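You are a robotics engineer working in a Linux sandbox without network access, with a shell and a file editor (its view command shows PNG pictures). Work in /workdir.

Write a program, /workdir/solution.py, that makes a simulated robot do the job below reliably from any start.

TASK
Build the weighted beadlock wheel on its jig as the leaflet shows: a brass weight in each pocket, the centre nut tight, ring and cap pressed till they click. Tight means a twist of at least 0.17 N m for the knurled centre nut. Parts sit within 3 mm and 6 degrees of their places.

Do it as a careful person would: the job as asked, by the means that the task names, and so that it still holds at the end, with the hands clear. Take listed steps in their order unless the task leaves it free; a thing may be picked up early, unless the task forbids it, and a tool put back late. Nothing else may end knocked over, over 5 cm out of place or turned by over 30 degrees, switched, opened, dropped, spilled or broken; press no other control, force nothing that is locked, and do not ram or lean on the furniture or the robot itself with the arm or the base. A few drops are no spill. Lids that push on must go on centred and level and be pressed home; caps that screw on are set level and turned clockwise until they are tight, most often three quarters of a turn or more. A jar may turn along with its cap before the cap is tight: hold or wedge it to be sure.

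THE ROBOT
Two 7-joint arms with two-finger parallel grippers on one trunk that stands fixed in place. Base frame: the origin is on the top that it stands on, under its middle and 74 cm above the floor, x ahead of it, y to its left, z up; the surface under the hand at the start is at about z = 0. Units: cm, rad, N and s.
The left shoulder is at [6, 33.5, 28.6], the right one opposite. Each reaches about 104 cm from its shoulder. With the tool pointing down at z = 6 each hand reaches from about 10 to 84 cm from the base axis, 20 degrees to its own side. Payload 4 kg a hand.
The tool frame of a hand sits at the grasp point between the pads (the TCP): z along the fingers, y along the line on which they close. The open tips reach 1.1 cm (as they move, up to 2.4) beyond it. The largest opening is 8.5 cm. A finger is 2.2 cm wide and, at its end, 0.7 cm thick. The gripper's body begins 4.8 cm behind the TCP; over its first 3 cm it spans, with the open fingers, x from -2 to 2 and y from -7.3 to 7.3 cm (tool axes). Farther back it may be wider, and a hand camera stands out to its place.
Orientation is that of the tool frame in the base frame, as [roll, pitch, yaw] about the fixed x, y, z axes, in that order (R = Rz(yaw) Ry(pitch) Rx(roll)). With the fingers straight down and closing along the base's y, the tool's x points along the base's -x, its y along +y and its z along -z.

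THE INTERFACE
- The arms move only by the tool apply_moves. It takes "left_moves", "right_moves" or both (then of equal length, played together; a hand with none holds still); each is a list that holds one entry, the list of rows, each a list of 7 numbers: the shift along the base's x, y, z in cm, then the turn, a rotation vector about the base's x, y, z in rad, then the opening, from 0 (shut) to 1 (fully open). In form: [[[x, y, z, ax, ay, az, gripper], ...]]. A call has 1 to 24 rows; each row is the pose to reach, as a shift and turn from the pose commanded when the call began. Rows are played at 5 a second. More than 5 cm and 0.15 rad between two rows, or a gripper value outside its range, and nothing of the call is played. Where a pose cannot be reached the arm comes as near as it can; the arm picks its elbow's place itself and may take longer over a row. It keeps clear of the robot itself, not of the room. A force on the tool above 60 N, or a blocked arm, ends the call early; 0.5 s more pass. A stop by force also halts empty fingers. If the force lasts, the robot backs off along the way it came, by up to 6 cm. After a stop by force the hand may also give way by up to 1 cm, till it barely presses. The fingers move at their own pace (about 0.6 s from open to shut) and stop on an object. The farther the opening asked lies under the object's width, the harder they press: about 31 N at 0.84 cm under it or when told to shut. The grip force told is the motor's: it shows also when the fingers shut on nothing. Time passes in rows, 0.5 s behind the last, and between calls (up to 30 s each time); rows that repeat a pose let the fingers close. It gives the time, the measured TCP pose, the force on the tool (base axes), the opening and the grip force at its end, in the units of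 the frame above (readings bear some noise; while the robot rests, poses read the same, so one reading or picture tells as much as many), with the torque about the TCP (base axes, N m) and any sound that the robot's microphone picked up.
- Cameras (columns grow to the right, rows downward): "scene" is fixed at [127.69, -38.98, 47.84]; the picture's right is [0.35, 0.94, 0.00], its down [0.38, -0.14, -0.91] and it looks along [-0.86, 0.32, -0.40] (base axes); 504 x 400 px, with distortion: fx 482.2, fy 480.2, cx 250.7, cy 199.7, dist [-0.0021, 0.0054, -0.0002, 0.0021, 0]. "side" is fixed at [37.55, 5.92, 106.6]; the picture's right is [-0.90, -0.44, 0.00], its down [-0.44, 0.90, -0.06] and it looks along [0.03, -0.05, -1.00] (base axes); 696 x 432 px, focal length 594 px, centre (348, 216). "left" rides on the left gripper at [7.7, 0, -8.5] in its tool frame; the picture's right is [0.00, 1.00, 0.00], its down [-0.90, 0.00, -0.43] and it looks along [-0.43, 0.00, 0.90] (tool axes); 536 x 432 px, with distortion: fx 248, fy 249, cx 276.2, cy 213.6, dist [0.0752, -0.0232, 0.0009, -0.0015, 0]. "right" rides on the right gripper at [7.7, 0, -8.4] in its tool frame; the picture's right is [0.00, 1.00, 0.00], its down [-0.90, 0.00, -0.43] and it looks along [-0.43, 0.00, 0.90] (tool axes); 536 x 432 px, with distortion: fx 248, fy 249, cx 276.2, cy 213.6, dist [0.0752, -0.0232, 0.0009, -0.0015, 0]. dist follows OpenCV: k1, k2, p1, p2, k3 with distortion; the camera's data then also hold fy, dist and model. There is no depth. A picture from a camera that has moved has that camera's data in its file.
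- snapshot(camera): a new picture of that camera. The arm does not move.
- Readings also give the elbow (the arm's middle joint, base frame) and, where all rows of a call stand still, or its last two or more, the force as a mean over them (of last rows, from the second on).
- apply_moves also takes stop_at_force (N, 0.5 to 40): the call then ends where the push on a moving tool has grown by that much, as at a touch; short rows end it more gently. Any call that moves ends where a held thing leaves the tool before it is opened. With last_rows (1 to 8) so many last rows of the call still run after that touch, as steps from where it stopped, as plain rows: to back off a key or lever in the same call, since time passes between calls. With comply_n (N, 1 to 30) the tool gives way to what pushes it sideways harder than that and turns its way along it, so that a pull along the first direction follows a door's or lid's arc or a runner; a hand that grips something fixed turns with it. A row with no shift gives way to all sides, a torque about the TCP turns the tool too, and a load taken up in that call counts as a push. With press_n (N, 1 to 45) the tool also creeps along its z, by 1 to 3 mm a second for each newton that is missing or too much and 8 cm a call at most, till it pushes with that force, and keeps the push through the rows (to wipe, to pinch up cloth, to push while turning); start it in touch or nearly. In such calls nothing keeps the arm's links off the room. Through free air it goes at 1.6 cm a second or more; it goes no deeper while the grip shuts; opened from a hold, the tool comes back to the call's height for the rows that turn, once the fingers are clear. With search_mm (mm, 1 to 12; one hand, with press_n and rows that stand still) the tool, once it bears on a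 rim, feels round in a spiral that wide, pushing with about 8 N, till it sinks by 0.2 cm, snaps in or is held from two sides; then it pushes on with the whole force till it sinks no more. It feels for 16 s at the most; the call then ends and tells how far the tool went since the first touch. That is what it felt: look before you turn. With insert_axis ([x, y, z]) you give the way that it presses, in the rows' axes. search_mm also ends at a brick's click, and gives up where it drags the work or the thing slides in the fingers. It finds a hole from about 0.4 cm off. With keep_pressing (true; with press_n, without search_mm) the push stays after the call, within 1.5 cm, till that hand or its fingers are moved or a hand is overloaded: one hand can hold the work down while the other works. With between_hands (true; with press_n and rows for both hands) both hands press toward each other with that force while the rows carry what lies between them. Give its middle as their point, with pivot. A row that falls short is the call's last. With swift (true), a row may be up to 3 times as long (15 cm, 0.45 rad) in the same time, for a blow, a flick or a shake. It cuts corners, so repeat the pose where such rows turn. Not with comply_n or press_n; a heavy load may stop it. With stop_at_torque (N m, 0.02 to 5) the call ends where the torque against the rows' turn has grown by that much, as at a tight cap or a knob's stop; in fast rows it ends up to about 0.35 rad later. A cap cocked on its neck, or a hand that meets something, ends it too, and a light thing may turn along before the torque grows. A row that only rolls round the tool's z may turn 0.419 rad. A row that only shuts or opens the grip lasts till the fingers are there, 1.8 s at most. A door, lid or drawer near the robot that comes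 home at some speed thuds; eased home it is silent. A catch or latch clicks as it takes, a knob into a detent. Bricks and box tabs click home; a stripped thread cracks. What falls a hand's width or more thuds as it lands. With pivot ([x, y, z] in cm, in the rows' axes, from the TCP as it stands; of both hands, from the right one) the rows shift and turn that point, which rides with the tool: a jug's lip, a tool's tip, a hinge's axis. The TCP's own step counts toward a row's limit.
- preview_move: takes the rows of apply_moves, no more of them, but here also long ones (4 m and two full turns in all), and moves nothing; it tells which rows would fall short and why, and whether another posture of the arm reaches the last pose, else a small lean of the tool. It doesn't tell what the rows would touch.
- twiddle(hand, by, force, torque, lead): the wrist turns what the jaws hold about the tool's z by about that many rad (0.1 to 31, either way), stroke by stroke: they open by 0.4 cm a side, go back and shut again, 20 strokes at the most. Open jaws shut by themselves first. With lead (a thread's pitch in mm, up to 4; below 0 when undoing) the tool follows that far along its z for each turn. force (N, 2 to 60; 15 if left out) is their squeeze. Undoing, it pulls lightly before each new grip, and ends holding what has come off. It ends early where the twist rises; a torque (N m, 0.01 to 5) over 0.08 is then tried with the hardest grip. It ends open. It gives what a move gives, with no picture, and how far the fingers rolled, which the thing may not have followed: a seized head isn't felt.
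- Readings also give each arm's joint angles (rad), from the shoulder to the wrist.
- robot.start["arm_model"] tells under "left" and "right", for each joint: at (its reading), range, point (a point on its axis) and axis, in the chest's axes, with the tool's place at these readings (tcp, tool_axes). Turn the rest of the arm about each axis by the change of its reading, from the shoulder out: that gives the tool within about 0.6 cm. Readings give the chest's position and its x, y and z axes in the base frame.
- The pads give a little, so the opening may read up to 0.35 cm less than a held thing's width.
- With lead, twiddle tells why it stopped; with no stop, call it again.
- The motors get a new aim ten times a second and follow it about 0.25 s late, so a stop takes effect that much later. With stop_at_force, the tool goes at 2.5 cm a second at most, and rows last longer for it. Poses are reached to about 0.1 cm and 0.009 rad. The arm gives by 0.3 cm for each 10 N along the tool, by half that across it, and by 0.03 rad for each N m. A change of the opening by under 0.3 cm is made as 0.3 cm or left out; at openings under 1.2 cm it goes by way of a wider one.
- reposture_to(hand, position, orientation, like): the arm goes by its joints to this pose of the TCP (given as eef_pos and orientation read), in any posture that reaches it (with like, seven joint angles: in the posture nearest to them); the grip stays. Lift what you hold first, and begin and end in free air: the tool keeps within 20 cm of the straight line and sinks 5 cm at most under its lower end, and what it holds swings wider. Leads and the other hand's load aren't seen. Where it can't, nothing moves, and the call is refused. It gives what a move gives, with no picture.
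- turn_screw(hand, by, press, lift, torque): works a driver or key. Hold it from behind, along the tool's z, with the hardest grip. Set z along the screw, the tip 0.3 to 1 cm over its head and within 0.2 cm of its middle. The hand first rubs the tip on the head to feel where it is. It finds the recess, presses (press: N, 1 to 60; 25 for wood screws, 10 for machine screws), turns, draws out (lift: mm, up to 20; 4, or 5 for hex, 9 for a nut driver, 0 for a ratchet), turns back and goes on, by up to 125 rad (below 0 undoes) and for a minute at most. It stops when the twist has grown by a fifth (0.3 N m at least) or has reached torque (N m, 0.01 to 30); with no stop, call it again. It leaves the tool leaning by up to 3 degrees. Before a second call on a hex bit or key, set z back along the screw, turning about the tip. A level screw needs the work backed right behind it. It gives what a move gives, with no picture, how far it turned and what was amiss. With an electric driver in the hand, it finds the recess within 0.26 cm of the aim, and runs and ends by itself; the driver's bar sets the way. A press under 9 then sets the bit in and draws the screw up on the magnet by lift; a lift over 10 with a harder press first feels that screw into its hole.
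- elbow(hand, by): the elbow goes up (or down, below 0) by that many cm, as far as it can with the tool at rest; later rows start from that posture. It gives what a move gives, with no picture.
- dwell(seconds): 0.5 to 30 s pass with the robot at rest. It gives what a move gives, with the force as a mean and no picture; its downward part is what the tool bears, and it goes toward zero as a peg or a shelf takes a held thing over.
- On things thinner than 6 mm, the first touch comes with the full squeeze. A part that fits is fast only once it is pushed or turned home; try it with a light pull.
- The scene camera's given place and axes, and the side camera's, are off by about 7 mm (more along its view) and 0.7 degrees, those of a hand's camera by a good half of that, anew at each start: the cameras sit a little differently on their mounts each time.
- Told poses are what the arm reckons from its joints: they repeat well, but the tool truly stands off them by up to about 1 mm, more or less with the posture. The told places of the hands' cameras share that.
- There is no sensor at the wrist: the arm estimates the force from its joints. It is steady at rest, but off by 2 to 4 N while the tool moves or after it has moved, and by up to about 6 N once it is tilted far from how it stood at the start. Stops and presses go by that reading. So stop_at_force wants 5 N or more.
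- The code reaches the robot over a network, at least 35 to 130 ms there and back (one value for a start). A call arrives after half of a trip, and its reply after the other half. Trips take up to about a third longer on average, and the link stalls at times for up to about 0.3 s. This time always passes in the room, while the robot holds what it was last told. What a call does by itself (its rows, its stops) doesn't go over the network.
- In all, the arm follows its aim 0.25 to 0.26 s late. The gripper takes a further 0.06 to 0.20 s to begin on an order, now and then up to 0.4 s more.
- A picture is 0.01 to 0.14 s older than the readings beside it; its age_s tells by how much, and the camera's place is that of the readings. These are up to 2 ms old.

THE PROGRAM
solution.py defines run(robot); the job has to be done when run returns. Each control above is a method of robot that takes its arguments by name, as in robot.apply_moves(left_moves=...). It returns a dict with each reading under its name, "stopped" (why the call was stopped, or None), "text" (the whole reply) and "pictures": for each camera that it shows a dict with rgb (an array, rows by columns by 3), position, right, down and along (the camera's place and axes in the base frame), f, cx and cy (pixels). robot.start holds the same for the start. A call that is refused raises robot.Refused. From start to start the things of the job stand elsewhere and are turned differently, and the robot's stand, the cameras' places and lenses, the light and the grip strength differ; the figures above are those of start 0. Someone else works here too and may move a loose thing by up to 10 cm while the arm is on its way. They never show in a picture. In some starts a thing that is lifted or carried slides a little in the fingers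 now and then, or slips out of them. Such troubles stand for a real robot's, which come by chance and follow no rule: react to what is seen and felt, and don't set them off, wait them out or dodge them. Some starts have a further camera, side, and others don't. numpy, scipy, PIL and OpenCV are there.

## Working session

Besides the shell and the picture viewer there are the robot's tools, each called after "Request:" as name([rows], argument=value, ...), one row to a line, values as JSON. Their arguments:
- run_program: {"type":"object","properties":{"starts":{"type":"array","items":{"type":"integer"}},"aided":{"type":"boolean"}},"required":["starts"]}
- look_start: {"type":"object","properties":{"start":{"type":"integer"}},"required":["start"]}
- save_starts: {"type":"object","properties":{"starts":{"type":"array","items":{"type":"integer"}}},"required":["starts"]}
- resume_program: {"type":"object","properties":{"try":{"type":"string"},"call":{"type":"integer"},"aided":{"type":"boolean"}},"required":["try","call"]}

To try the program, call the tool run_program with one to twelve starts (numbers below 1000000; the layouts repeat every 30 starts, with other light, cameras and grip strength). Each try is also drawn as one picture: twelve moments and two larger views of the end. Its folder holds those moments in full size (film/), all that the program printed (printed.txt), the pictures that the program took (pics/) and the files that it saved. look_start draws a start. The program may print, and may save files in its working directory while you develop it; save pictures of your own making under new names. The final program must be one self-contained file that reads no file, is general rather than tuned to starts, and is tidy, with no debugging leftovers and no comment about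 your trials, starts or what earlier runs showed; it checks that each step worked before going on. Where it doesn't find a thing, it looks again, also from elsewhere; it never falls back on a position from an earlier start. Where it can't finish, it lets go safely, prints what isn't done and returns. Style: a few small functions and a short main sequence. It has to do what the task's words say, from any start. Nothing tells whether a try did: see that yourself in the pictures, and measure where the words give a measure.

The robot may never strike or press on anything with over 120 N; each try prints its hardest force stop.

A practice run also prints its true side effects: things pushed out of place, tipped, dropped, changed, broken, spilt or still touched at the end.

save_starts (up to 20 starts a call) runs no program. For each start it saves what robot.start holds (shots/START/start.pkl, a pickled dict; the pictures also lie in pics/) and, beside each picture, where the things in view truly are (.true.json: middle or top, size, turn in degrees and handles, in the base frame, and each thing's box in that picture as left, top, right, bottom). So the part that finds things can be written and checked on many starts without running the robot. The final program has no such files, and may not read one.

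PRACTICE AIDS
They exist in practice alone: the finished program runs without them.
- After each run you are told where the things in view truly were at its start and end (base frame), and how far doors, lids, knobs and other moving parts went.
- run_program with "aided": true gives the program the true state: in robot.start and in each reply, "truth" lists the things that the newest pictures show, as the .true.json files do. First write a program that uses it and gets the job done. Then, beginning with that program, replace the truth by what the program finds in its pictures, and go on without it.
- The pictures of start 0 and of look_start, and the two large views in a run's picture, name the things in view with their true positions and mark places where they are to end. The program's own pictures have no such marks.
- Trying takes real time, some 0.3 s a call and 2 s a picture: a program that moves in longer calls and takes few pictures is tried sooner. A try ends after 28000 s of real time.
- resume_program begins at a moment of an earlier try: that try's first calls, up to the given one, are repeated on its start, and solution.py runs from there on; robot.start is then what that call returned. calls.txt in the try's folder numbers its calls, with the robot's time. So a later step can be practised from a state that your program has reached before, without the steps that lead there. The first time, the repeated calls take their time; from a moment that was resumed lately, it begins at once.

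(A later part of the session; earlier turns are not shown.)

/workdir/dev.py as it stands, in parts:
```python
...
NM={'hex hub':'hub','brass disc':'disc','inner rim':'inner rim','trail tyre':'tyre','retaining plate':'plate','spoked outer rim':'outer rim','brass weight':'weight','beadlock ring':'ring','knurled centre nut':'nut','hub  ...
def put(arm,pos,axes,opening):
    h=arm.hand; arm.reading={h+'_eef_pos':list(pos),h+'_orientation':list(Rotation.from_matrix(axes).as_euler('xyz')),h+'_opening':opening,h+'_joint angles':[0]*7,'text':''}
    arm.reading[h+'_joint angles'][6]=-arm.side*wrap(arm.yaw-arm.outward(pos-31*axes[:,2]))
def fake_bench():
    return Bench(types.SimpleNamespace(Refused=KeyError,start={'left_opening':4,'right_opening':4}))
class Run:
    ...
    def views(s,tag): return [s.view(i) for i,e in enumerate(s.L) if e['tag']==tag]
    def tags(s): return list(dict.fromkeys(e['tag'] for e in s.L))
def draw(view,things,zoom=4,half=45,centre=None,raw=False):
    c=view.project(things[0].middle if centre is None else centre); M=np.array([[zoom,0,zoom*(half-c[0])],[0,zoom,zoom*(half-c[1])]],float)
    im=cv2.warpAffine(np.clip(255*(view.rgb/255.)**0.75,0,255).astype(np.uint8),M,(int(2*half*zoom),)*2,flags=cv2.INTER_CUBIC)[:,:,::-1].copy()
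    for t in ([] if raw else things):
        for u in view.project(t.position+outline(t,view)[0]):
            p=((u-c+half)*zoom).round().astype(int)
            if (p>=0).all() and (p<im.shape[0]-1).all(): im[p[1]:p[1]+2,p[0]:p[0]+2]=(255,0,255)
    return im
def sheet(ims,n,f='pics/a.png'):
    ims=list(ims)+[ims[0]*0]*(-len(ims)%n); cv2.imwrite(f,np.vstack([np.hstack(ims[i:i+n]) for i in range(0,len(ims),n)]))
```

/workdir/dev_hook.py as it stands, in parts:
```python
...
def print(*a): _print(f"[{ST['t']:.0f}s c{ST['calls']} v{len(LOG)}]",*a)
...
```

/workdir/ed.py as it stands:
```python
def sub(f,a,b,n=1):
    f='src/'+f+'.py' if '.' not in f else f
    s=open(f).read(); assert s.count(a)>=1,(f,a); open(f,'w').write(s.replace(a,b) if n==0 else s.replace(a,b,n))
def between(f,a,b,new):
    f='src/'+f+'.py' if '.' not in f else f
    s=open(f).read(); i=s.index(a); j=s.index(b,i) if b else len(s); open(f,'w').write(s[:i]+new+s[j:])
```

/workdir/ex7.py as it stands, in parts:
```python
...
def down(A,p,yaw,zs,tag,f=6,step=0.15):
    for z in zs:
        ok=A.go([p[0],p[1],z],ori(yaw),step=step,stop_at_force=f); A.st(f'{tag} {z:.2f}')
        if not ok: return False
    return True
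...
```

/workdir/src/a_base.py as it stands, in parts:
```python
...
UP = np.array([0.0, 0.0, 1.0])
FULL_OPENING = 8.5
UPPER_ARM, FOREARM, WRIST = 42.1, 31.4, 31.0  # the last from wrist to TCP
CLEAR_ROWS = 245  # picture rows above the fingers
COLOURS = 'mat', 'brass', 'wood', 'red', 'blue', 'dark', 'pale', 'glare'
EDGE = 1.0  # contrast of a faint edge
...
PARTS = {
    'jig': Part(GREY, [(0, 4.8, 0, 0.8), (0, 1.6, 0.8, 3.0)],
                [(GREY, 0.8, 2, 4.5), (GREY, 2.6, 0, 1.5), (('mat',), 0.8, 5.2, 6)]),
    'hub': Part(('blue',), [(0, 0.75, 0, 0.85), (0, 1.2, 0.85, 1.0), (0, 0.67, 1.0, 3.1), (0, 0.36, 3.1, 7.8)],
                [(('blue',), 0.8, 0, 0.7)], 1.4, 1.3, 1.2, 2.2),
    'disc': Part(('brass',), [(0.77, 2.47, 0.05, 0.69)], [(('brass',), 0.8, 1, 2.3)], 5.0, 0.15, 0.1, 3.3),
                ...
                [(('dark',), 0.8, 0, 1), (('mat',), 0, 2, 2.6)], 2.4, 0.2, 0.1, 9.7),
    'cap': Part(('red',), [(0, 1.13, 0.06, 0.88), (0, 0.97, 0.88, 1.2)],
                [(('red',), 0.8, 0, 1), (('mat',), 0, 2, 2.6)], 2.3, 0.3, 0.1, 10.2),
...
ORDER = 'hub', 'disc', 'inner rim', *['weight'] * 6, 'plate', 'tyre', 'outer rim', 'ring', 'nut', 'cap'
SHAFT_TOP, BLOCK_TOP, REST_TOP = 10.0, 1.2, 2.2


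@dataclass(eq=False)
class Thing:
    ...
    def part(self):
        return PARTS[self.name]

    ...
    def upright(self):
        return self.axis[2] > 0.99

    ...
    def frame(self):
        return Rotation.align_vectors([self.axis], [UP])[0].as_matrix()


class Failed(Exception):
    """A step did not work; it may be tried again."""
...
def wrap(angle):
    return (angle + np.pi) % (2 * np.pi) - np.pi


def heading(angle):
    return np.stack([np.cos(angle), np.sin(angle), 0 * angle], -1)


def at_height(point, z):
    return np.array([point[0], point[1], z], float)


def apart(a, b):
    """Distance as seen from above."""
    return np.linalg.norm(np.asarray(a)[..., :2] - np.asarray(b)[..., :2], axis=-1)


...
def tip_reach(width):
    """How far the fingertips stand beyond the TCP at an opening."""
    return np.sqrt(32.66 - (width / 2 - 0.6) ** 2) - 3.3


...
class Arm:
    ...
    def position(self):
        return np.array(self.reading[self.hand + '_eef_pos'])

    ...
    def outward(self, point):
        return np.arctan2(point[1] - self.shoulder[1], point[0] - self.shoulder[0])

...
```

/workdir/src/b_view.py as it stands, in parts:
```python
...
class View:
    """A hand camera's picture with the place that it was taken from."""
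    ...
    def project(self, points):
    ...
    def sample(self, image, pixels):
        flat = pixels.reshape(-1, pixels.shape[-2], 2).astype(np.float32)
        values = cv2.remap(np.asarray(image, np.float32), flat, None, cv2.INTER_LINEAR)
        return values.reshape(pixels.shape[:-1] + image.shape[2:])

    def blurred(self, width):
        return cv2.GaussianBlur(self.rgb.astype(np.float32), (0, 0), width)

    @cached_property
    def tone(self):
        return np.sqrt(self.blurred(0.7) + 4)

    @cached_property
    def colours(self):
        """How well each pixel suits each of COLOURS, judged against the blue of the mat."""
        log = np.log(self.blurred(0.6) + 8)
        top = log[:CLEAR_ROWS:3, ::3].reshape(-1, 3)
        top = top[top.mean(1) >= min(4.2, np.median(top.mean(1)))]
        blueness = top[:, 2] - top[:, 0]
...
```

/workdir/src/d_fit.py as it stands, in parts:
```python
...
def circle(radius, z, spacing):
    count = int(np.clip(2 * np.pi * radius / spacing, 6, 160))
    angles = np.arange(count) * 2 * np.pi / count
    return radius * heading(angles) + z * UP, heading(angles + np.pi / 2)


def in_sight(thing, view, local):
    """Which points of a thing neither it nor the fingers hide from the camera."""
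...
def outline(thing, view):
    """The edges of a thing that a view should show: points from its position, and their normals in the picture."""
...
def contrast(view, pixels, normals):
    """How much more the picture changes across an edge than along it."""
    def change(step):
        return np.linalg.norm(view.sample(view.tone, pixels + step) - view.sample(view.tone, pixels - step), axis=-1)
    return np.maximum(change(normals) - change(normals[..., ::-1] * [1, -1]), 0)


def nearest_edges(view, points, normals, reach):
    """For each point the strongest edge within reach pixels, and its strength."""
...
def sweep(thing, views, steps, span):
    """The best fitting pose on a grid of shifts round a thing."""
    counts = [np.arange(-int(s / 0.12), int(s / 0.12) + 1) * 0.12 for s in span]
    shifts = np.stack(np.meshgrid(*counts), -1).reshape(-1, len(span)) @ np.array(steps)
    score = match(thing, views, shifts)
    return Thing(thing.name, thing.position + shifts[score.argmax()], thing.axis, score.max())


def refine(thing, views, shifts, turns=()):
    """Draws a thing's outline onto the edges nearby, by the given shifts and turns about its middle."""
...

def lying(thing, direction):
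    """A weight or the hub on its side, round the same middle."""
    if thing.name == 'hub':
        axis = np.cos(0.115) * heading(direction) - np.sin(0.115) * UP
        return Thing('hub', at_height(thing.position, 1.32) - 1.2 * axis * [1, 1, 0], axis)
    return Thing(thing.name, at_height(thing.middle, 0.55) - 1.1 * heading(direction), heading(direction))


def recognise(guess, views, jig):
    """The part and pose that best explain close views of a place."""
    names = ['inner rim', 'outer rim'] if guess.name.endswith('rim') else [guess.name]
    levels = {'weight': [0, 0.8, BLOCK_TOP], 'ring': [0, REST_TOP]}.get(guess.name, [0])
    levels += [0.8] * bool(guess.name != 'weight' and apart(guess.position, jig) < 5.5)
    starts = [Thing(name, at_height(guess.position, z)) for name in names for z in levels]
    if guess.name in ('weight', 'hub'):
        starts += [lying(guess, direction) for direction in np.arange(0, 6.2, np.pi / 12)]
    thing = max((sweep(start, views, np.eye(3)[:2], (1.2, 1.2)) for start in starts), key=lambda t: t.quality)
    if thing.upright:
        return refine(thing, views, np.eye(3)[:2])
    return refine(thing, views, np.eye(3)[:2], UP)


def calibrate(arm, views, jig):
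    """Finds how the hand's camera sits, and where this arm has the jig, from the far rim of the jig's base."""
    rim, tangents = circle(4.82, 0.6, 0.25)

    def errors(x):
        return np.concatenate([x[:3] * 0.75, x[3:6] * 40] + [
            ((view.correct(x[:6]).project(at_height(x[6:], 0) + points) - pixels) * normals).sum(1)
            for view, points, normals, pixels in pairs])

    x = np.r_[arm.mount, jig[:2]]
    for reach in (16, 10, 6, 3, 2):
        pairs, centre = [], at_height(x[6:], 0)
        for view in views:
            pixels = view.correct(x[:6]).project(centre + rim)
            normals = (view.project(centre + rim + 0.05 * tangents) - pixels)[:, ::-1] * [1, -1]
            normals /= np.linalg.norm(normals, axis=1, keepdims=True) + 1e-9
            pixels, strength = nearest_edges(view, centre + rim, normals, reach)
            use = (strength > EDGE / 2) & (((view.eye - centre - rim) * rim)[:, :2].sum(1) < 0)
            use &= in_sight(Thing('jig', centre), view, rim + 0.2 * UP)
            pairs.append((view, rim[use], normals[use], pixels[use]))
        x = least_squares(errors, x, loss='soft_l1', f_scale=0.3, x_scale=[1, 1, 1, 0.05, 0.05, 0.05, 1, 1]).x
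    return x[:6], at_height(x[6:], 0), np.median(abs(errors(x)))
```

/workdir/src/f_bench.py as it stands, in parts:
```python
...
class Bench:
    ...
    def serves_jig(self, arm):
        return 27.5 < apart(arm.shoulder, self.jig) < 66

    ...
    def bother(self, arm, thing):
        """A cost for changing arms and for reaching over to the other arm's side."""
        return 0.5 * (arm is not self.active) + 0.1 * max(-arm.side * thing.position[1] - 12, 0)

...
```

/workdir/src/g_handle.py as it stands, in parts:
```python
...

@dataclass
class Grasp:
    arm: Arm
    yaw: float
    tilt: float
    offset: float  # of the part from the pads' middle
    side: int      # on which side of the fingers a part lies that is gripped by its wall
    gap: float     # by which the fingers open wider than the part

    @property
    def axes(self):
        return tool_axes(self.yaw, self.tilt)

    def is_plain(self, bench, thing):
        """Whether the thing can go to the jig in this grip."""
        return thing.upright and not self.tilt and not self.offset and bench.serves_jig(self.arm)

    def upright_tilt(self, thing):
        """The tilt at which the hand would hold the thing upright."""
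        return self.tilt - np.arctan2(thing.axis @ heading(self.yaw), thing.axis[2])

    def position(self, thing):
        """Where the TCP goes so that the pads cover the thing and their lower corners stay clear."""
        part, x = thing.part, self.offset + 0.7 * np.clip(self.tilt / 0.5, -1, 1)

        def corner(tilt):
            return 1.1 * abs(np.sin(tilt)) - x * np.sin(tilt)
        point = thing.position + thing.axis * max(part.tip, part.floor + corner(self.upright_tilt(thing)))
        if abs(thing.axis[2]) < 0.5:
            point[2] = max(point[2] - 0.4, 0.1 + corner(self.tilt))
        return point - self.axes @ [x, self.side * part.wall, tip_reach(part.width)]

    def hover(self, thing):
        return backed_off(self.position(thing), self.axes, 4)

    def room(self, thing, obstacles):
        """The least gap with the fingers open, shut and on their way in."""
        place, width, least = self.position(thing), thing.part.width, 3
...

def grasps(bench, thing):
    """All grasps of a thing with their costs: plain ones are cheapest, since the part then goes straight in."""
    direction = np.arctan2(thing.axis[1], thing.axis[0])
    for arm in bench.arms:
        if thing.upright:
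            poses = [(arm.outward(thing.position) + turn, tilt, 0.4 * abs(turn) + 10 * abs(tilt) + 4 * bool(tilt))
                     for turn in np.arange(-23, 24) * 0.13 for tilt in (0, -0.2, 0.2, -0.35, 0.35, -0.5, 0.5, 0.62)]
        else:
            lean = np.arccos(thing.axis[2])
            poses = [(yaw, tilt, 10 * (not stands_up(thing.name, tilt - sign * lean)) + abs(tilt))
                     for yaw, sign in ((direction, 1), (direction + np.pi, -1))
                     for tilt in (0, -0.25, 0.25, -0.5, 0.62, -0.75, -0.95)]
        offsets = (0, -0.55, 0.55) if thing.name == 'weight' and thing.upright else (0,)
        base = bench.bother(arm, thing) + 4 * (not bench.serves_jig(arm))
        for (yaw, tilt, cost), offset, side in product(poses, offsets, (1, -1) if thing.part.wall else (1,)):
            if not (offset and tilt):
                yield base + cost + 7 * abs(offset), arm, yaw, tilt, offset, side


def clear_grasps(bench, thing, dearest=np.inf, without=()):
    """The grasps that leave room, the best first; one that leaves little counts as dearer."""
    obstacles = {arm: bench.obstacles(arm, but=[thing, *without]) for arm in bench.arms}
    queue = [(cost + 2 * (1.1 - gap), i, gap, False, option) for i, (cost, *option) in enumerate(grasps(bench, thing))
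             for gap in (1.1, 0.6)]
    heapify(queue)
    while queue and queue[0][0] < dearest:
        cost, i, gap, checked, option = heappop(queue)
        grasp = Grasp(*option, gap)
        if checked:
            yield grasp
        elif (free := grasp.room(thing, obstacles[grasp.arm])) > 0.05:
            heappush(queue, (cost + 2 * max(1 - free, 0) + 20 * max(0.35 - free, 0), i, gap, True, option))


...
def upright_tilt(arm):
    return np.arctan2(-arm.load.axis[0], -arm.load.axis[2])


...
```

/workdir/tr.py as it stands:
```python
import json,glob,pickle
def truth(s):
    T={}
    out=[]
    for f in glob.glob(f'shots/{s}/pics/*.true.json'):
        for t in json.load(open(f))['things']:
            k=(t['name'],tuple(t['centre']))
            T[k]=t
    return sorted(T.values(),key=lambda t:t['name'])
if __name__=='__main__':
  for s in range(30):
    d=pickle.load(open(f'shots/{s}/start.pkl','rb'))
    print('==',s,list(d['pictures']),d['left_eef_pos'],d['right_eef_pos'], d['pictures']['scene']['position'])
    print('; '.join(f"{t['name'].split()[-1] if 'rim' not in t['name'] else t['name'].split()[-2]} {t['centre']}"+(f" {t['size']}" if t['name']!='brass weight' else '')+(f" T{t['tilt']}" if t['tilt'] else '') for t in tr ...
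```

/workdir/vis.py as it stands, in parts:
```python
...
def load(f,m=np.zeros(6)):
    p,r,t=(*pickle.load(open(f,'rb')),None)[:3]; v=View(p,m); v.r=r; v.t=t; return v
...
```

```bash
cd /workdir && cat > t_flip2.py <<'EOF'
exec(open('dev.py').read())
def flipped(name,p): return Thing(name,at_height(p,PARTS[name].height),-UP)
PARTS['cap'].profile=[(0.85,1.13,0.06,0.65),(0,1.13,0.65,0.88),(0,0.97,0.88,1.2)]
store=[]
for d in sorted(glob.glob('runs/02[2-5]_start*')):
    try: R=Run(d)
    except Exception as e: continue
    for tag in R.tags():
        w=tag.split()
        if not tag.startswith('close') or w[1] not in('cap','nut'): continue
        name=w[1]; p=np.array(w[-3:],float); V=R.views(tag)
        tr=[x for x in V[-1].truth or [] if NM[x['name']]==name]
        store.append(dict(run=d[5:],name=name,p=p,tilt=tr[0]['tilt'] if tr else None,L=[R.L[v.index] for v in V],mount=R.D['mount']))
    del R
pickle.dump(store,open('capnut.pkl','wb'))
EOF
timeout 550 python3 -u t_flip2.py
cat > cn.py <<'EOF'
exec(open('dev.py').read())
def flipped(name,p): return Thing(name,at_height(p,PARTS[name].height),-UP)
def load_views(s):
    B=fake_bench(); A={a.hand:a for a in B.arms}; V=[]
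    for e in s['L']:
        a=A[e['hand']]; a.mount=s['mount'][a.hand]; put(a,*e['pose']); V.append(View(dict(e['pic'],rgb=cv2.imdecode(e['jpg'],1)),a))
    return V
S=pickle.load(open('capnut.pkl','rb'))
EOF
cat > t.py <<'EOF'
exec(open('cn.py').read())
ims=[]
for s in S:
    if s['name']!='cap': continue
    V=load_views(s); u=refine(sweep(Thing('cap',at_height(s['p'],0)),V,np.eye(3)[:2],(1.2,1.2)),V,np.eye(3)[:2])
    if u.quality<.2: continue
    for v in V[:1]:
        im=draw(v,[u],zoom=4,half=28,raw=True); cv2.putText(im,f"{s['run'][4:]} {s['tilt']}",(2,14),0,.5,(255,255,255)); ims.append(im)
sheet(ims,6)
EOF
timeout 300 python3 t.py
```

```text
(no output)
```

View /workdir/pics/a.png

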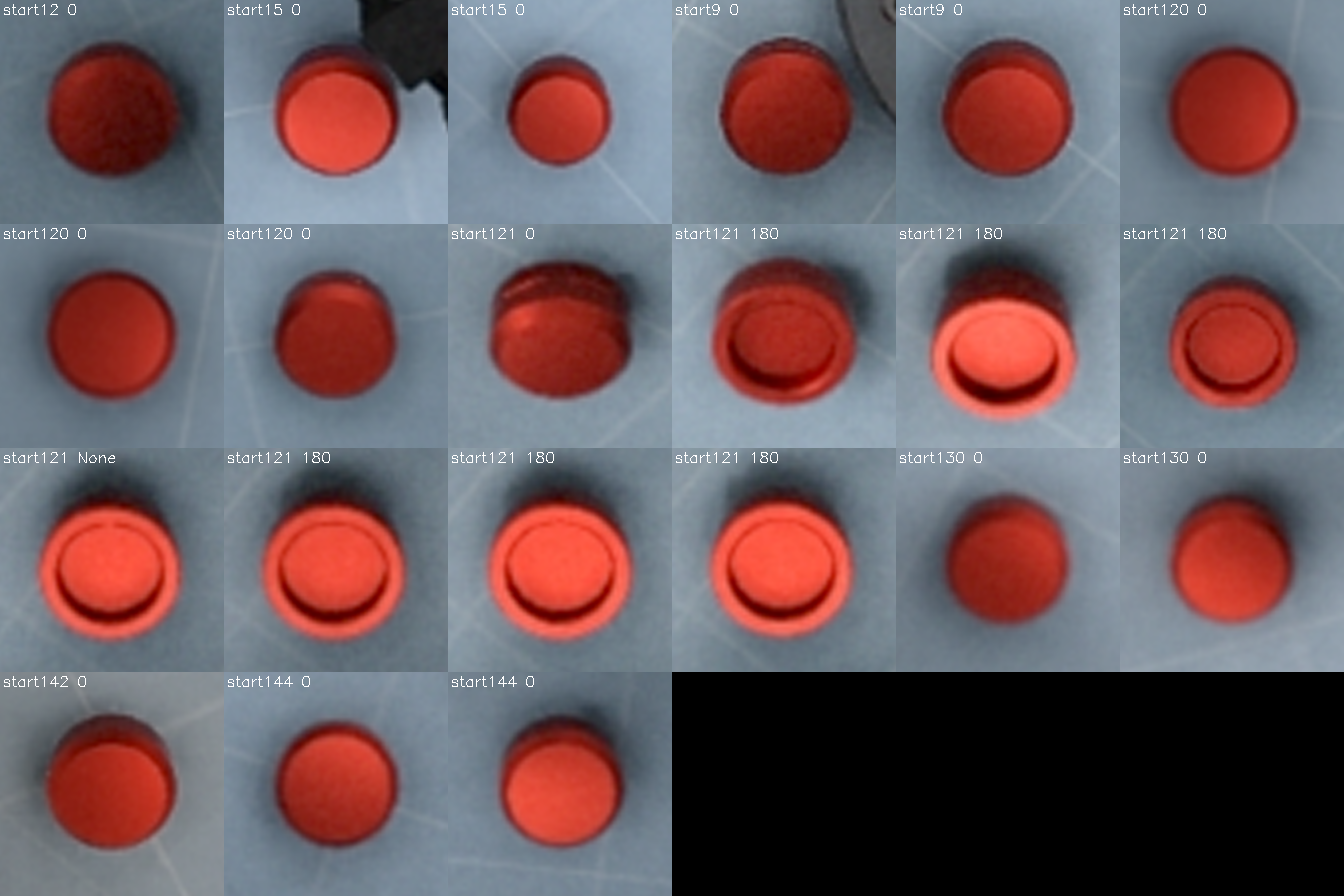

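```bash
cd /workdir && grep -h -B3 "slipped\|has slid\|has moved" runs/02[2-5]*/log.txt | grep -v "sight" | cut -c1-200 | head -50; grep -l "slipped" runs/02[2-5]*/log.txt
```

```text
[295s c170 v54]   pockets phase -18.0 empty 6 true [42.0]
[295s c170 v54] == weight
[304s c174 v56]   inspect weight[ 38.75 -19.5 ] -> weight[ 38.87 -19.44   0.  ] q0.44 err[-0.03 -0.04  0.  ]
[307s c176 v57] Trying again: the weight has moved.
[307s c176 v57] == weight
[314s c180 v59]   inspect weight[ 38.87 -19.44] -> weight[ 38.89 -19.52   0.  ] q0.42 err[-0.01 -0.12  0.  ]
[318s c182 v60] Trying again: the weight has moved.
[318s c182 v60] == weight
[326s c186 v62]   inspect weight[ 38.89 -19.52] -> weight[ 38.88 -19.45   0.  ] q0.44 err[-0.02 -0.05  0.  ]
[328s c188 v63] Trying again: the weight has moved.
[328s c188 v63] == weight
[336s c192 v65]   inspect weight[ 38.88 -19.45] -> weight[ 38.89 -19.5    0.  ] q0.41 err[-0.01 -0.1   0.  ]
[340s c194 v66] Trying again: the weight has moved.
[340s c194 v66] == weight
[347s c198 v68]   inspect weight[ 38.89 -19.5 ] -> weight[ 38.87 -19.43   0.  ] q0.44 err[-0.03 -0.03  0.  ]
[351s c200 v69] Trying again: the weight has moved.
[351s c200 v69] == weight
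[358s c204 v71]   inspect weight[ 38.87 -19.43] -> weight[ 38.88 -19.43   0.  ] q0.42 err[-0.02 -0.03  0.  ]
[362s c206 v72] Stopped, as the weight has moved. Not done: weight, plate, tyre, outer rim, ring, nut, cap.
--
[358s c209 v50]   picked right rel0.0 tilt0 off0 gap1.1 o1.37 load hub[-0.05  0.    3.71] ax[ 0.01 -0.   -1.  ] q0.00
[359s c211 v51] Trying again: the hub has slid in the fingers.
--
[388s c231 v55]   picked right rel0.0 tilt0 off0 gap1.1 o1.37 load hub[-0.01  0.    3.7 ] ax[ 0. -0. -1.] q0.00
[390s c233 v56] Trying again: the hub has slid in the fingers.
--
[719s c467 v106]   picked left rel0.0 tilt0 off0 gap1.1 o1.08 load weight[0.02 0.   3.79] ax[ 0. -0. -1.] q0.00
[723s c469 v107] Trying again: the weight has slid in the fingers.
--
[1126s c471 v121]   inspect cap[84.5  6. ] -> cap[84.74  5.84  0.  ] q0.65 err[0.04 0.04 0.  ]
[1148s c482 v123]     ~  l  [81.28, 7.1, 8.39] F [0.5, 0.3, -0.7] ['row 4: the held thing left the tool'] 
[1148s c482 v123] Trying again, as the cap slipped out of the fingers.
--
[820s c417 v100]   picked right rel0.0 tilt0 off0 gap1.1 o5.67 load outer rim[-0.03  0.    2.41] ax[-0.01  0.   -1.  ] q0.00
[822s c418 v100]     ~  r  [34.23, -43.72, 10.62] F [1.4, 0.2, -1.6] ['row 6: the held thing left the tool'] 
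[822s c418 v100] Trying again, as the outer rim slipped out of the fingers.
--
[1280s c555 v135]   picked right rel0.0 tilt0.35 off0 gap1.1 o2.27 load cap[0.49 0.   2.66] ax[-0.34  0.   -0.94] q0.00
[1283s c556 v135]     ~  r  [26.31, -28.25, 7.51] F [-1.5, -3.0, -0.8] ['row 10: the held thing left the tool'] 
[1283s c556 v135] Trying again, as the cap slipped out of the fingers.
--
[1055s c463 v115]     ~ twiddle l {'by': 12.5, 'lead': 1.25, 'force': 15, 'torque': 0.29} [45.02, -4.39, 11.9] F [-0.5, 0.0, -1.0] ['fingers rolled: 1.047', 'strokes: 2', 'stopped: the twist at the wr
[1057s c465 v115] == cap
[1070s c470 v117]   inspect cap[ 68.5  -23.75] -> cap[ 68.54 -23.85   0.  ] q0.53 err[-0.06 -0.05  0.  ]
[1074s c472 v118] Trying again, as the cap has moved.
--
[569s c267 v78]   picked left rel0.0 tilt0 off0 gap1.1 o1.09 load weight[-0.03  0.    3.86] ax[ 0. -0. -1.] q0.00
[574s c269 v79] Trying again, as the weight has slid in the fingers.
runs/025_start120/log.txt
runs/025_start121/log.txt
```

```bash
cd /workdir && cat > t.py <<'EOF'
exec(open('cn.py').read())
ims=[]
for s in S:
    if s['name']!='nut': continue
    V=load_views(s); u=refine(sweep(Thing('nut',at_height(s['p'],0)),V,np.eye(3)[:2],(1.2,1.2)),V,np.eye(3)[:2])
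    if u.quality<.2: continue
    for v in V[:1]:
        im=draw(v,[u],zoom=4,half=28,raw=True); im=np.clip(255*(im/255.)**.6,0,255).astype(np.uint8); cv2.putText(im,f"{s['run'][4:]} {s['tilt']}",(2,14),0,.5,(255,255,255)); ims.append(im)
sheet(ims,6)
EOF
timeout 300 python3 t.py
```

```text
(no output)
```

View /workdir/pics/a.png

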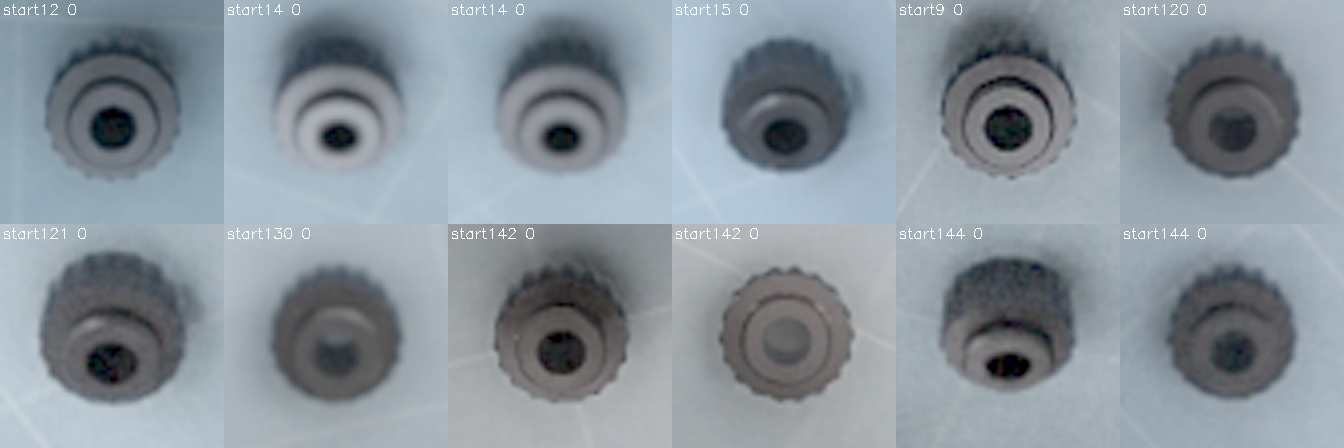

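```bash
cd /workdir && cat > t.py <<'EOF'
exec(open('cn.py').read())
PARTS['cap'].profile=[(0.85,1.13,0.06,0.65),(0,1.13,0.65,0.88),(0,0.97,0.88,1.2)]
def telling(thing, rival, views, gap=1.5):
    strengths = []
    for view in views:
        (points, normals), others = outline(thing, view), outline(rival, view)[0]
        pixels = view.project(thing.position + points)
        strength = nearest_edges(view,thing.position+points,normals,0.75)[1] if 0 else contrast(view, pixels, normals)
        strengths.append(strength[cdist(pixels, view.project(rival.position + others)).min(1) > gap])
    s=np.concatenate(strengths)
    return (s/(s+EDGE)).mean(),len(s)
def spread(thing,views,r):
    out=[]
    for v in views:
        pts=np.vstack([circle(x,thing.part.height,0.1)[0] for x in r])+at_height(thing.position,0)
        val=v.sample(v.tone,v.project(pts)[None])[0].sum(-1); out.append(val.std()/val.mean())
    return np.array(out)*100
for s in S:
    V=load_views(s); name=s['name']
    u=refine(sweep(Thing(name,at_height(s['p'],0)),V,np.eye(3)[:2],(1.2,1.2)),V,np.eye(3)[:2])
    if u.quality<.2: continue
    f=refine(sweep(flipped(name,u.position),V,np.eye(3)[:2],(.3,.3)),V,np.eye(3)[:2])
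    a,b=telling(u,f,V),telling(f,u,V)
    print(s['run'],name,s['tilt'],f'q {u.quality:.2f} {f.quality:.2f}  tell up {a[0]:.2f} ({a[1]}) flip {b[0]:.2f} ({b[1]})',spread(u,V,(.3,.5,.7)))
EOF
timeout 500 python3 t.py | sort -k2,3
```

```text
022_start12 cap 0 q 0.55 0.46  tell up 0.61 (48) flip 0.39 (77) [ 9.88 10.82]
022_start15 cap 0 q 0.40 0.38  tell up 0.64 (41) flip 0.51 (52) [7.23 6.11]
022_start15 cap 0 q 0.56 0.56  tell up 0.75 (54) flip 0.58 (50) [4.37 7.09]
022_start9 cap 0 q 0.63 0.54  tell up 0.71 (117) flip 0.52 (84) [8.81 4.64]
022_start9 cap 0 q 0.64 0.56  tell up 0.73 (113) flip 0.50 (83) [8.14 3.54]
025_start120 cap 0 q 0.56 0.50  tell up 0.67 (56) flip 0.55 (71) [3.17 5.27]
025_start120 cap 0 q 0.61 0.54  tell up 0.60 (101) flip 0.33 (70) [7.65 4.93]
025_start120 cap 0 q 0.61 0.55  tell up 0.61 (102) flip 0.31 (70) [7.77 3.05]
025_start121 cap 0 q 0.47 0.36  tell up 0.47 (118) flip 0.41 (132) [7.02 7.13]
025_start130 cap 0 q 0.48 0.50  tell up 0.67 (92) flip 0.50 (64) [7.56 8.33]
025_start130 cap 0 q 0.50 0.46  tell up 0.68 (42) flip 0.48 (73) [7.91 7.14]
025_start142 cap 0 q 0.61 0.58  tell up 0.73 (106) flip 0.56 (79) [7.46 4.52]
025_start144 cap 0 q 0.57 0.51  tell up 0.71 (54) flip 0.48 (71) [4.41 6.02]
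025_start144 cap 0 q 0.58 0.57  tell up 0.71 (105) flip 0.46 (70) [9.57 7.15]
025_start121 cap 180 q 0.49 0.52  tell up 0.59 (86) flip 0.61 (106) [26.93  9.8 ]
025_start121 cap 180 q 0.52 0.55  tell up 0.56 (87) flip 0.66 (106) [15.59 26.37]
025_start121 cap 180 q 0.56 0.61  tell up 0.61 (43) flip 0.67 (71) [ 9.58 10.76]
025_start121 cap 180 q 0.57 0.60  tell up 0.59 (63) flip 0.65 (80) [16.79  7.72]
025_start121 cap 180 q 0.57 0.60  tell up 0.60 (84) flip 0.67 (78) [19.67  8.65]
025_start121 cap 180 q 0.58 0.59  tell up 0.61 (97) flip 0.59 (89) [16.92  9.02]
025_start121 cap None q 0.56 0.60  tell up 0.58 (62) flip 0.64 (78) [16.63  8.34]
022_start12 nut 0 q 0.47 0.46  tell up 0.42 (145) flip 0.36 (62) [26.71 13.42]
022_start14 nut 0 q 0.48 0.37  tell up 0.47 (166) flip 0.32 (80) [19.28 21.08]
022_start14 nut 0 q 0.53 0.38  tell up 0.54 (177) flip 0.29 (84) [20.04 25.3 ]
022_start15 nut 0 q 0.53 0.46  tell up 0.56 (166) flip 0.48 (77) [24.26 24.29]
022_start9 nut 0 q 0.50 0.42  tell up 0.45 (161) flip 0.25 (76) [28.51 16.99]
025_start120 nut 0 q 0.53 0.46  tell up 0.51 (162) flip 0.32 (75) [15.06 25.84]
025_start121 nut 0 q 0.57 0.42  tell up 0.57 (191) flip 0.37 (104) [24.97 28.03]
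025_start130 nut 0 q 0.47 0.47  tell up 0.46 (158) flip 0.46 (73) [12.6  22.73]
025_start142 nut 0 q 0.43 0.43  tell up 0.33 (92) flip 0.56 (18) [ 9.39 18.83]
025_start142 nut 0 q 0.49 0.50  tell up 0.40 (150) flip 0.36 (67) [25.64 16.57]
025_start144 nut 0 q 0.46 0.42  tell up 0.44 (152) flip 0.33 (68) [14.9  25.37]
025_start144 nut 0 q 0.50 0.26  tell up 0.48 (152) flip 0.11 (88) [30.16 25.7 ]
```

```bash
cd /workdir && cat > t.py <<'EOF'
exec(open('cn.py').read())
PARTS['cap'].profile=[(0.85,1.13,0.06,0.65),(0,1.13,0.65,0.88),(0,0.97,0.88,1.2)]
def shows(thing,views,radius,z,reach=1.0):
    out=[]
    for view in views:
        local,tangents=circle(radius,z,0.1); seen=in_sight(thing,view,local*[.97,.97,1] if thing.name=='cap' else local)
        points,tangents=thing.position+local[seen]@thing.frame.T,tangents[seen]@thing.frame.T
        along=view.project(points+.05*tangents)-view.project(points); normals=along[:,::-1]*[1,-1]/np.linalg.norm(along,axis=1,keepdims=True)
        if len(points)<2: continue
        out.append(nearest_edges(view,points,normals,reach)[1] if reach else contrast(view,view.project(points),normals))
    s=np.concatenate(out); return f'{np.median(s):.2f}/{(s/(s+EDGE)).mean():.2f}({len(s)})'
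for s in S:
    V=load_views(s); name=s['name']
    u=refine(sweep(Thing(name,at_height(s['p'],0)),V,np.eye(3)[:2],(1.2,1.2)),V,np.eye(3)[:2])
    if u.quality<.2: continue
    f=flipped(name,u.position)
    if name=='cap': print(s['run'],name,s['tilt'],[shows(f,V,.85,z,r) for z in(.62,.5) for r in (0,1)])
    else: print(s['run'],name,s['tilt'],[shows(u,V,.74,z,r) for z in(1.1,1.53) for r in (0,1)],[shows(u,V,.92,1.1,r) for r in (0,)])
EOF
timeout 500 python3 t.py | sort -k2,3
```

```text
022_start12 cap 0 ['0.04/0.11(60)', '0.00/0.02(60)', '0.11/0.14(63)', '0.00/0.01(63)']
022_start15 cap 0 ['0.16/0.24(61)', '0.00/0.00(61)', '0.32/0.32(65)', '0.00/0.02(65)']
022_start15 cap 0 ['0.17/0.20(62)', '0.00/0.01(62)', '0.32/0.28(64)', '0.00/0.02(64)']
022_start9 cap 0 ['0.13/0.15(61)', '0.00/0.00(61)', '0.23/0.20(62)', '0.00/0.00(62)']
022_start9 cap 0 ['0.14/0.15(62)', '0.00/0.00(62)', '0.29/0.23(66)', '0.00/0.00(66)']
025_start120 cap 0 ['0.13/0.17(60)', '0.00/0.00(60)', '0.28/0.24(62)', '0.00/0.00(62)']
025_start120 cap 0 ['0.27/0.23(106)', '0.00/0.00(106)', '0.29/0.24(106)', '0.00/0.00(106)']
025_start120 cap 0 ['0.33/0.24(106)', '0.00/0.00(106)', '0.38/0.26(106)', '0.00/0.00(106)']
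025_start121 cap 0 ['0.00/0.04(46)', '0.00/0.03(46)', '0.01/0.05(50)', '0.00/0.02(50)']
025_start130 cap 0 ['0.12/0.16(62)', '0.00/0.00(62)', '0.24/0.22(65)', '0.00/0.00(65)']
025_start130 cap 0 ['0.16/0.17(61)', '0.00/0.00(61)', '0.30/0.23(65)', '0.00/0.00(65)']
025_start142 cap 0 ['0.07/0.16(61)', '0.00/0.00(61)', '0.13/0.19(62)', '0.00/0.00(62)']
025_start144 cap 0 ['0.10/0.17(61)', '0.00/0.02(61)', '0.24/0.22(63)', '0.00/0.01(63)']
025_start144 cap 0 ['0.41/0.31(86)', '0.00/0.01(86)', '0.55/0.36(95)', '0.00/0.01(95)']
025_start121 cap 180 ['0.79/0.46(60)', '0.00/0.25(60)', '0.61/0.38(64)', '0.00/0.04(64)']
025_start121 cap 180 ['0.92/0.41(61)', '0.00/0.11(61)', '1.23/0.49(64)', '0.00/0.25(64)']
025_start121 cap 180 ['1.04/0.50(62)', '0.00/0.19(62)', '1.79/0.59(65)', '0.00/0.35(65)']
025_start121 cap 180 ['1.23/0.50(53)', '0.51/0.37(53)', '1.24/0.46(56)', '0.00/0.20(56)']
025_start121 cap 180 ['1.39/0.55(62)', '0.00/0.29(62)', '2.05/0.59(64)', '2.08/0.46(64)']
025_start121 cap 180 ['2.41/0.59(52)', '1.20/0.39(52)', '0.64/0.40(56)', '0.00/0.18(56)']
025_start121 cap None ['1.35/0.53(61)', '0.00/0.18(61)', '2.10/0.61(64)', '1.38/0.44(64)']
022_start12 nut 0 ['0.15/0.19(49)', '0.00/0.02(49)', '0.62/0.37(92)', '0.00/0.26(92)'] ['0.36/0.28(114)']
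022_start14 nut 0 ['1.84/0.48(52)', '1.78/0.39(52)', '1.25/0.47(92)', '0.00/0.24(92)'] ['0.46/0.29(84)']
022_start14 nut 0 ['1.88/0.54(51)', '0.00/0.34(51)', '1.14/0.46(92)', '0.00/0.25(92)'] ['0.35/0.26(85)']
022_start15 nut 0 ['1.14/0.46(51)', '0.00/0.26(51)', '1.12/0.46(92)', '0.00/0.19(92)'] ['0.44/0.29(85)']
022_start9 nut 0 ['0.49/0.29(50)', '0.00/0.19(50)', '0.32/0.34(92)', '0.00/0.19(92)'] ['0.56/0.32(110)']
025_start120 nut 0 ['0.45/0.29(49)', '0.00/0.08(49)', '0.77/0.41(92)', '0.00/0.19(92)'] ['0.52/0.32(105)']
025_start121 nut 0 ['1.12/0.47(51)', '0.00/0.26(51)', '1.62/0.51(92)', '0.00/0.22(92)'] ['0.53/0.29(84)']
025_start130 nut 0 ['0.33/0.27(49)', '0.00/0.10(49)', '0.29/0.30(92)', '0.00/0.18(92)'] ['0.35/0.26(109)']
025_start142 nut 0 ['0.28/0.24(49)', '0.00/0.04(49)', '0.50/0.34(92)', '0.00/0.18(92)'] ['0.20/0.19(114)']
025_start142 nut 0 ['0.49/0.27(48)', '0.00/0.07(48)', '0.41/0.33(92)', '0.00/0.25(92)'] ['0.42/0.25(114)']
025_start144 nut 0 ['0.05/0.14(50)', '0.00/0.02(50)', '0.51/0.38(92)', '0.00/0.25(92)'] ['0.46/0.29(112)']
025_start144 nut 0 ['0.66/0.39(52)', '0.00/0.27(52)', '1.34/0.47(92)', '0.00/0.17(92)'] ['0.65/0.35(79)']
```

```bash
cd /workdir && cat > t.py <<'EOF'
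exec(open('cn.py').read())
PARTS['cap'].profile=[(0.85,1.13,0.06,0.6),(0,1.13,0.6,0.88),(0,0.97,0.88,1.2)]
def mark(thing,views,radius,zs,reach):
    out=[]
    for view in views:
      for z in zs:
        local,tangents=circle(radius,z,0.1); seen=in_sight(thing,view,local*[.97,.97,1] if thing.name=='cap' else local)
        points,tangents=thing.position+local[seen]@thing.frame.T,tangents[seen]@thing.frame.T
        along=view.project(points+.05*tangents)-view.project(points); normals=along[:,::-1]*[1,-1]/np.linalg.norm(along,axis=1,keepdims=True)
        if len(points)<2: continue
        out.append(nearest_edges(view,points,normals,reach)[1])
    s=np.concatenate(out); return round(float((s/(s+EDGE)).mean()),2)
def peaked(thing,views,reach):
    out=[]
    for view in views:
        points,normals=outline(thing,view); out.append(nearest_edges(view,thing.position+points,normals,reach)[1])
    s=np.concatenate(out); return round(float((s/(s+EDGE)).mean()),2)
for s in S:
    V=load_views(s); name=s['name']
    u=refine(sweep(Thing(name,at_height(s['p'],0)),V,np.eye(3)[:2],(1.2,1.2)),V,np.eye(3)[:2])
    if u.quality<.2: continue
    f=refine(flipped(name,u.position),V,np.eye(3)[:2])
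    z=refine(Thing(name,u.position),V,np.eye(3)).position[2]
    if name=='cap': print(s['run'],name,s['tilt'],[mark(f,V,.85,[z],r) for z in(.58,) for r in (1.5,2,2.5)],[(peaked(u,V,r),peaked(f,V,r)) for r in (1.25,)],round(z,2))
    else: print(s['run'],name,s['tilt'],[mark(u,V,.74,[1.1,1.53],r) for r in (1.5,2,2.5)],[(peaked(u,V,r),peaked(f,V,r)) for r in (1.25,)],round(z,2))
EOF
timeout 500 python3 t.py | sort -k2,3
```

```text
022_start12 cap 0 [0.04, 0.04, 0.07] [(0.5, 0.36)] 0.01
022_start15 cap 0 [0.04, 0.02, 0.03] [(0.48, 0.41)] 0.09
022_start15 cap 0 [0.09, 0.1, 0.08] [(0.6, 0.46)] 0.1
022_start9 cap 0 [0.01, 0.08, 0.11] [(0.59, 0.3)] -0.01
022_start9 cap 0 [0.03, 0.06, 0.11] [(0.59, 0.31)] -0.02
025_start120 cap 0 [0.0, 0.0, 0.03] [(0.51, 0.53)] -0.05
025_start120 cap 0 [0.0, 0.03, 0.01] [(0.52, 0.55)] -0.06
025_start120 cap 0 [0.03, 0.07, 0.02] [(0.54, 0.37)] 0.05
025_start121 cap 0 [0.03, 0.03, 0.02] [(0.42, 0.27)] 0.0
025_start130 cap 0 [0.0, 0.0, 0.0] [(0.43, 0.37)] 0.02
025_start130 cap 0 [0.0, 0.0, 0.0] [(0.45, 0.3)] 0.02
025_start142 cap 0 [0.04, 0.06, 0.1] [(0.53, 0.35)] 0.05
025_start144 cap 0 [0.03, 0.07, 0.12] [(0.53, 0.41)] 0.05
025_start144 cap 0 [0.05, 0.19, 0.16] [(0.63, 0.5)] -0.05
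025_start121 cap 180 [0.15, 0.19, 0.48] [(0.35, 0.5)] 0.19
025_start121 cap 180 [0.35, 0.19, 0.28] [(0.35, 0.55)] 0.22
025_start121 cap 180 [0.44, 0.28, 0.19] [(0.42, 0.55)] -0.1
025_start121 cap 180 [0.44, 0.45, 0.46] [(0.22, 0.41)] 0.1
025_start121 cap 180 [0.45, 0.52, 0.47] [(0.34, 0.42)] -0.14
025_start121 cap 180 [0.64, 0.62, 0.55] [(0.32, 0.48)] 0.14
025_start121 cap None [0.36, 0.34, 0.35] [(0.35, 0.53)] -0.12
022_start12 nut 0 [0.25, 0.33, 0.43] [(0.41, 0.31)] 0.03
022_start14 nut 0 [0.43, 0.51, 0.49] [(0.46, 0.26)] -0.01
022_start14 nut 0 [0.45, 0.51, 0.45] [(0.43, 0.23)] -0.03
022_start15 nut 0 [0.37, 0.52, 0.53] [(0.48, 0.3)] 0.07
022_start9 nut 0 [0.31, 0.4, 0.5] [(0.43, 0.32)] -0.05
025_start120 nut 0 [0.26, 0.32, 0.47] [(0.44, 0.3)] -0.05
025_start121 nut 0 [0.47, 0.54, 0.59] [(0.52, 0.29)] -0.0
025_start130 nut 0 [0.23, 0.33, 0.42] [(0.41, 0.31)] 0.01
025_start142 nut 0 [0.26, 0.36, 0.37] [(0.43, 0.36)] 0.03
025_start142 nut 0 [0.35, 0.46, 0.43] [(0.35, 0.29)] -0.14
025_start144 nut 0 [0.25, 0.37, 0.48] [(0.39, 0.33)] -0.03
025_start144 nut 0 [0.32, 0.41, 0.45] [(0.42, 0.3)] -0.06
```

```bash
cd /workdir && cp -r src src_025b && cat > t.py <<'EOF'
from ed import *
# ---- parts
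sub('a_base',"[(0, 1.13, 0.06, 0.88), (0, 0.97, 0.88, 1.2)]","[(0.85, 1.13, 0.06, 0.6), (0, 1.13, 0.6, 0.88), (0, 0.97, 0.88, 1.2)]")
sub('a_base',"SHAFT_TOP, BLOCK_TOP, REST_TOP = 10.0, 1.2, 2.2\n",
"""SHAFT_TOP, BLOCK_TOP, REST_TOP = 10.0, 1.2, 2.2
# Parts that may topple: how far up their axis they are gripped then, and how far the hand may lean to set them down.
TOPPLING = {'hub': (2.3, -1.1, 0.75), 'weight': (1.2, -0.75, 0.62), 'nut': (0.65, -0.98, 0.66), 'cap': (0.6, -0.98, 0.66)}
""")
sub('a_base',"FULL_OPENING = 8.5\n","FULL_OPENING = 8.5\nCAMERA = np.array([7.7, 0, -8.5])  # in the tool's frame\n")
sub('a_base',"""    @cached_property
    def frame(self):
""","""    @property
    def reversed(self):
        return Thing(self.name, self.position + self.axis * self.part.height, -self.axis, self.quality)

    @cached_property
    def frame(self):
""")
between('d_fit','def lying(','def calibrate(','''def lying(thing, direction):
    """A part on its side, round the same place; the hub rests on its flange and its tip."""
    part = thing.part
    if thing.name == 'hub':
        axis = np.cos(0.115) * heading(direction) - np.sin(0.115) * UP
        return Thing('hub', at_height(thing.position, 1.32) - 1.2 * axis * [1, 1, 0], axis)
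    return Thing(thing.name, at_height(thing.middle, part.radius) - part.height / 2 * heading(direction), heading(direction))


def crispness(thing, views):
    """How much of a thing's outline lies right on the crest of an edge."""
    strength = np.concatenate([nearest_edges(view, thing.position + points, normals, 1.25)[1]
                               for view in views for points, normals in [outline(thing, view)] if len(points)] + [[0]])
    return np.mean(strength / (strength + EDGE))


def recognise(guess, views, jig):
    """The part and pose that best explain close views of a place."""
    names = ['inner rim', 'outer rim'] if guess.name.endswith('rim') else [guess.name]
    levels = {'weight': [0, 0.8, BLOCK_TOP], 'ring': [0, REST_TOP]}.get(guess.name, [0])
    levels += [0.8] * bool(guess.name != 'weight' and apart(guess.position, jig) < 5.5)
    starts = [Thing(name, at_height(guess.position, z)) for name in names for z in levels]
    if guess.name in TOPPLING:
        starts += [lying(guess, direction) for direction in np.arange(24) * np.pi / 12]
    thing = max((sweep(start, views, np.eye(3)[:2], (1.2, 1.2)) for start in starts), key=lambda t: t.quality)
    turns = () if thing.upright else UP
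    thing = refine(thing, views, np.eye(3)[:2], turns)
    if thing.name in ('nut', 'cap'):
        other = refine(thing.reversed, views, np.eye(3)[:2], turns)
        return max(thing, other, key=lambda t: crispness(t, views) * (1 + 0.14 * (t.axis @ guess.axis > 0.7)))
    return thing


''')
between('g_handle','    def position(self, thing):','    def hover(self','''    def position(self, thing):
        """Where the TCP goes so that the pads cover the thing and their lower corners stay clear."""
        part = thing.part
        if thing.upright:
            x, depth = self.offset + 0.7 * np.clip(self.tilt / 0.5, -1, 1), 0
            point = thing.position + UP * max(part.tip, part.floor + corner(self.tilt, x))
        else:
            hold, xs = TOPPLING[thing.name][0], np.linspace(-0.7, 0.7, 29)
            point = thing.position + thing.axis * hold
            tilt, quarters = setting(thing.name, self.upright_tilt(thing))
            heights = point[2] - 0.1, (hold - part.floor, part.radius - 0.1, part.height - hold - 0.1)[quarters]
            depths = np.min([(z - corner(t, xs)) / np.cos(t) for t, z in zip((self.tilt, tilt), heights)], 0)
            x, depth = xs[depths.argmax()], min(depths.max(), 0.6)
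        return point - self.axes @ [x, self.side * part.wall, tip_reach(part.width) - depth]

''')
sub('g_handle','''@dataclass
class Grasp:''','''def corner(tilt, x):
    """How far the lower corner of a leaning finger lies under the point x of its tip."""
    return 1.1 * abs(np.sin(tilt)) - x * np.sin(tilt)


def setting(name, upright_tilt):
    """The hand's tilt for setting a part down, and how many quarter turns it then lacks to be upright."""
    least, most = TOPPLING.get(name, (0, -0.7, 0.7))[1:]
    for quarters in 0, 1, -1, 2:
        tilt = wrap(upright_tilt + quarters * np.pi / 2)
        if abs(np.clip(tilt, least, most) - tilt) < (0.24 if name == 'weight' else 0.03):
            return np.clip(tilt, least, most), abs(quarters)
    raise Failed(f'the {name} cannot be set down')


@dataclass
class Grasp:''')
between('g_handle','def grasps(bench','def clear_grasps','''def grasps(bench, thing):
    """All grasps of a thing with their costs: plain ones are cheapest, since the part then goes straight in."""
    direction = np.arctan2(thing.axis[1], thing.axis[0])
    for arm in bench.arms:
        turns = np.arange(-23, 24) * 0.13
        if abs(thing.axis[2]) < 0.5:
            poses = [(direction + np.pi * back, tilt, 10 * (not tilt) + abs(tilt))
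                     for back, tilt in ((0, 0), (1, 0), (0, 0.62), (1, -0.95), *[(1, -0.75)] * (thing.name == 'weight'))]
        elif thing.upright:
            poses = [(arm.outward(thing.position) + turn, tilt, 0.4 * abs(turn) + 10 * abs(tilt) + 4 * bool(tilt))
                     for turn in turns for tilt in (0, -0.2, 0.2, -0.35, 0.35, -0.5, 0.5, 0.62)]
        else:
            poses = [(arm.outward(thing.position) + turn, tilt, 0.4 * abs(turn) + 10 * (abs(tilt) < 0.6))
                     for turn in turns for tilt in (-0.95, 0.62, 0, -0.35, 0.35)]
        offsets = (0, -0.55, 0.55) if thing.name == 'weight' and thing.upright else (0,)
        base = bench.bother(arm, thing) + 4 * (not bench.serves_jig(arm))
        for (yaw, tilt, cost), offset, side in product(poses, offsets, (1, -1) if thing.part.wall else (1,)):
            if not (offset and tilt):
                yield base + cost + 7 * abs(offset), arm, yaw, tilt, offset, side


''')
EOF
python3 t.py; sed -n '/^def leans/,/^def free_spots/p' src/g_handle.py
```

```text
def leans(name):
    """How far the hand may lean to set a part down; a weight rights itself from a small tilt."""
    return (-0.75, 0.62) if name == 'weight' else (-0.98, 0.66)


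def stands_up(name, tilt):
    return abs(np.clip(tilt, *leans(name)) - tilt) < (0.24 if name == 'weight' else 0.02)


def free_spots(bench, radius):
```

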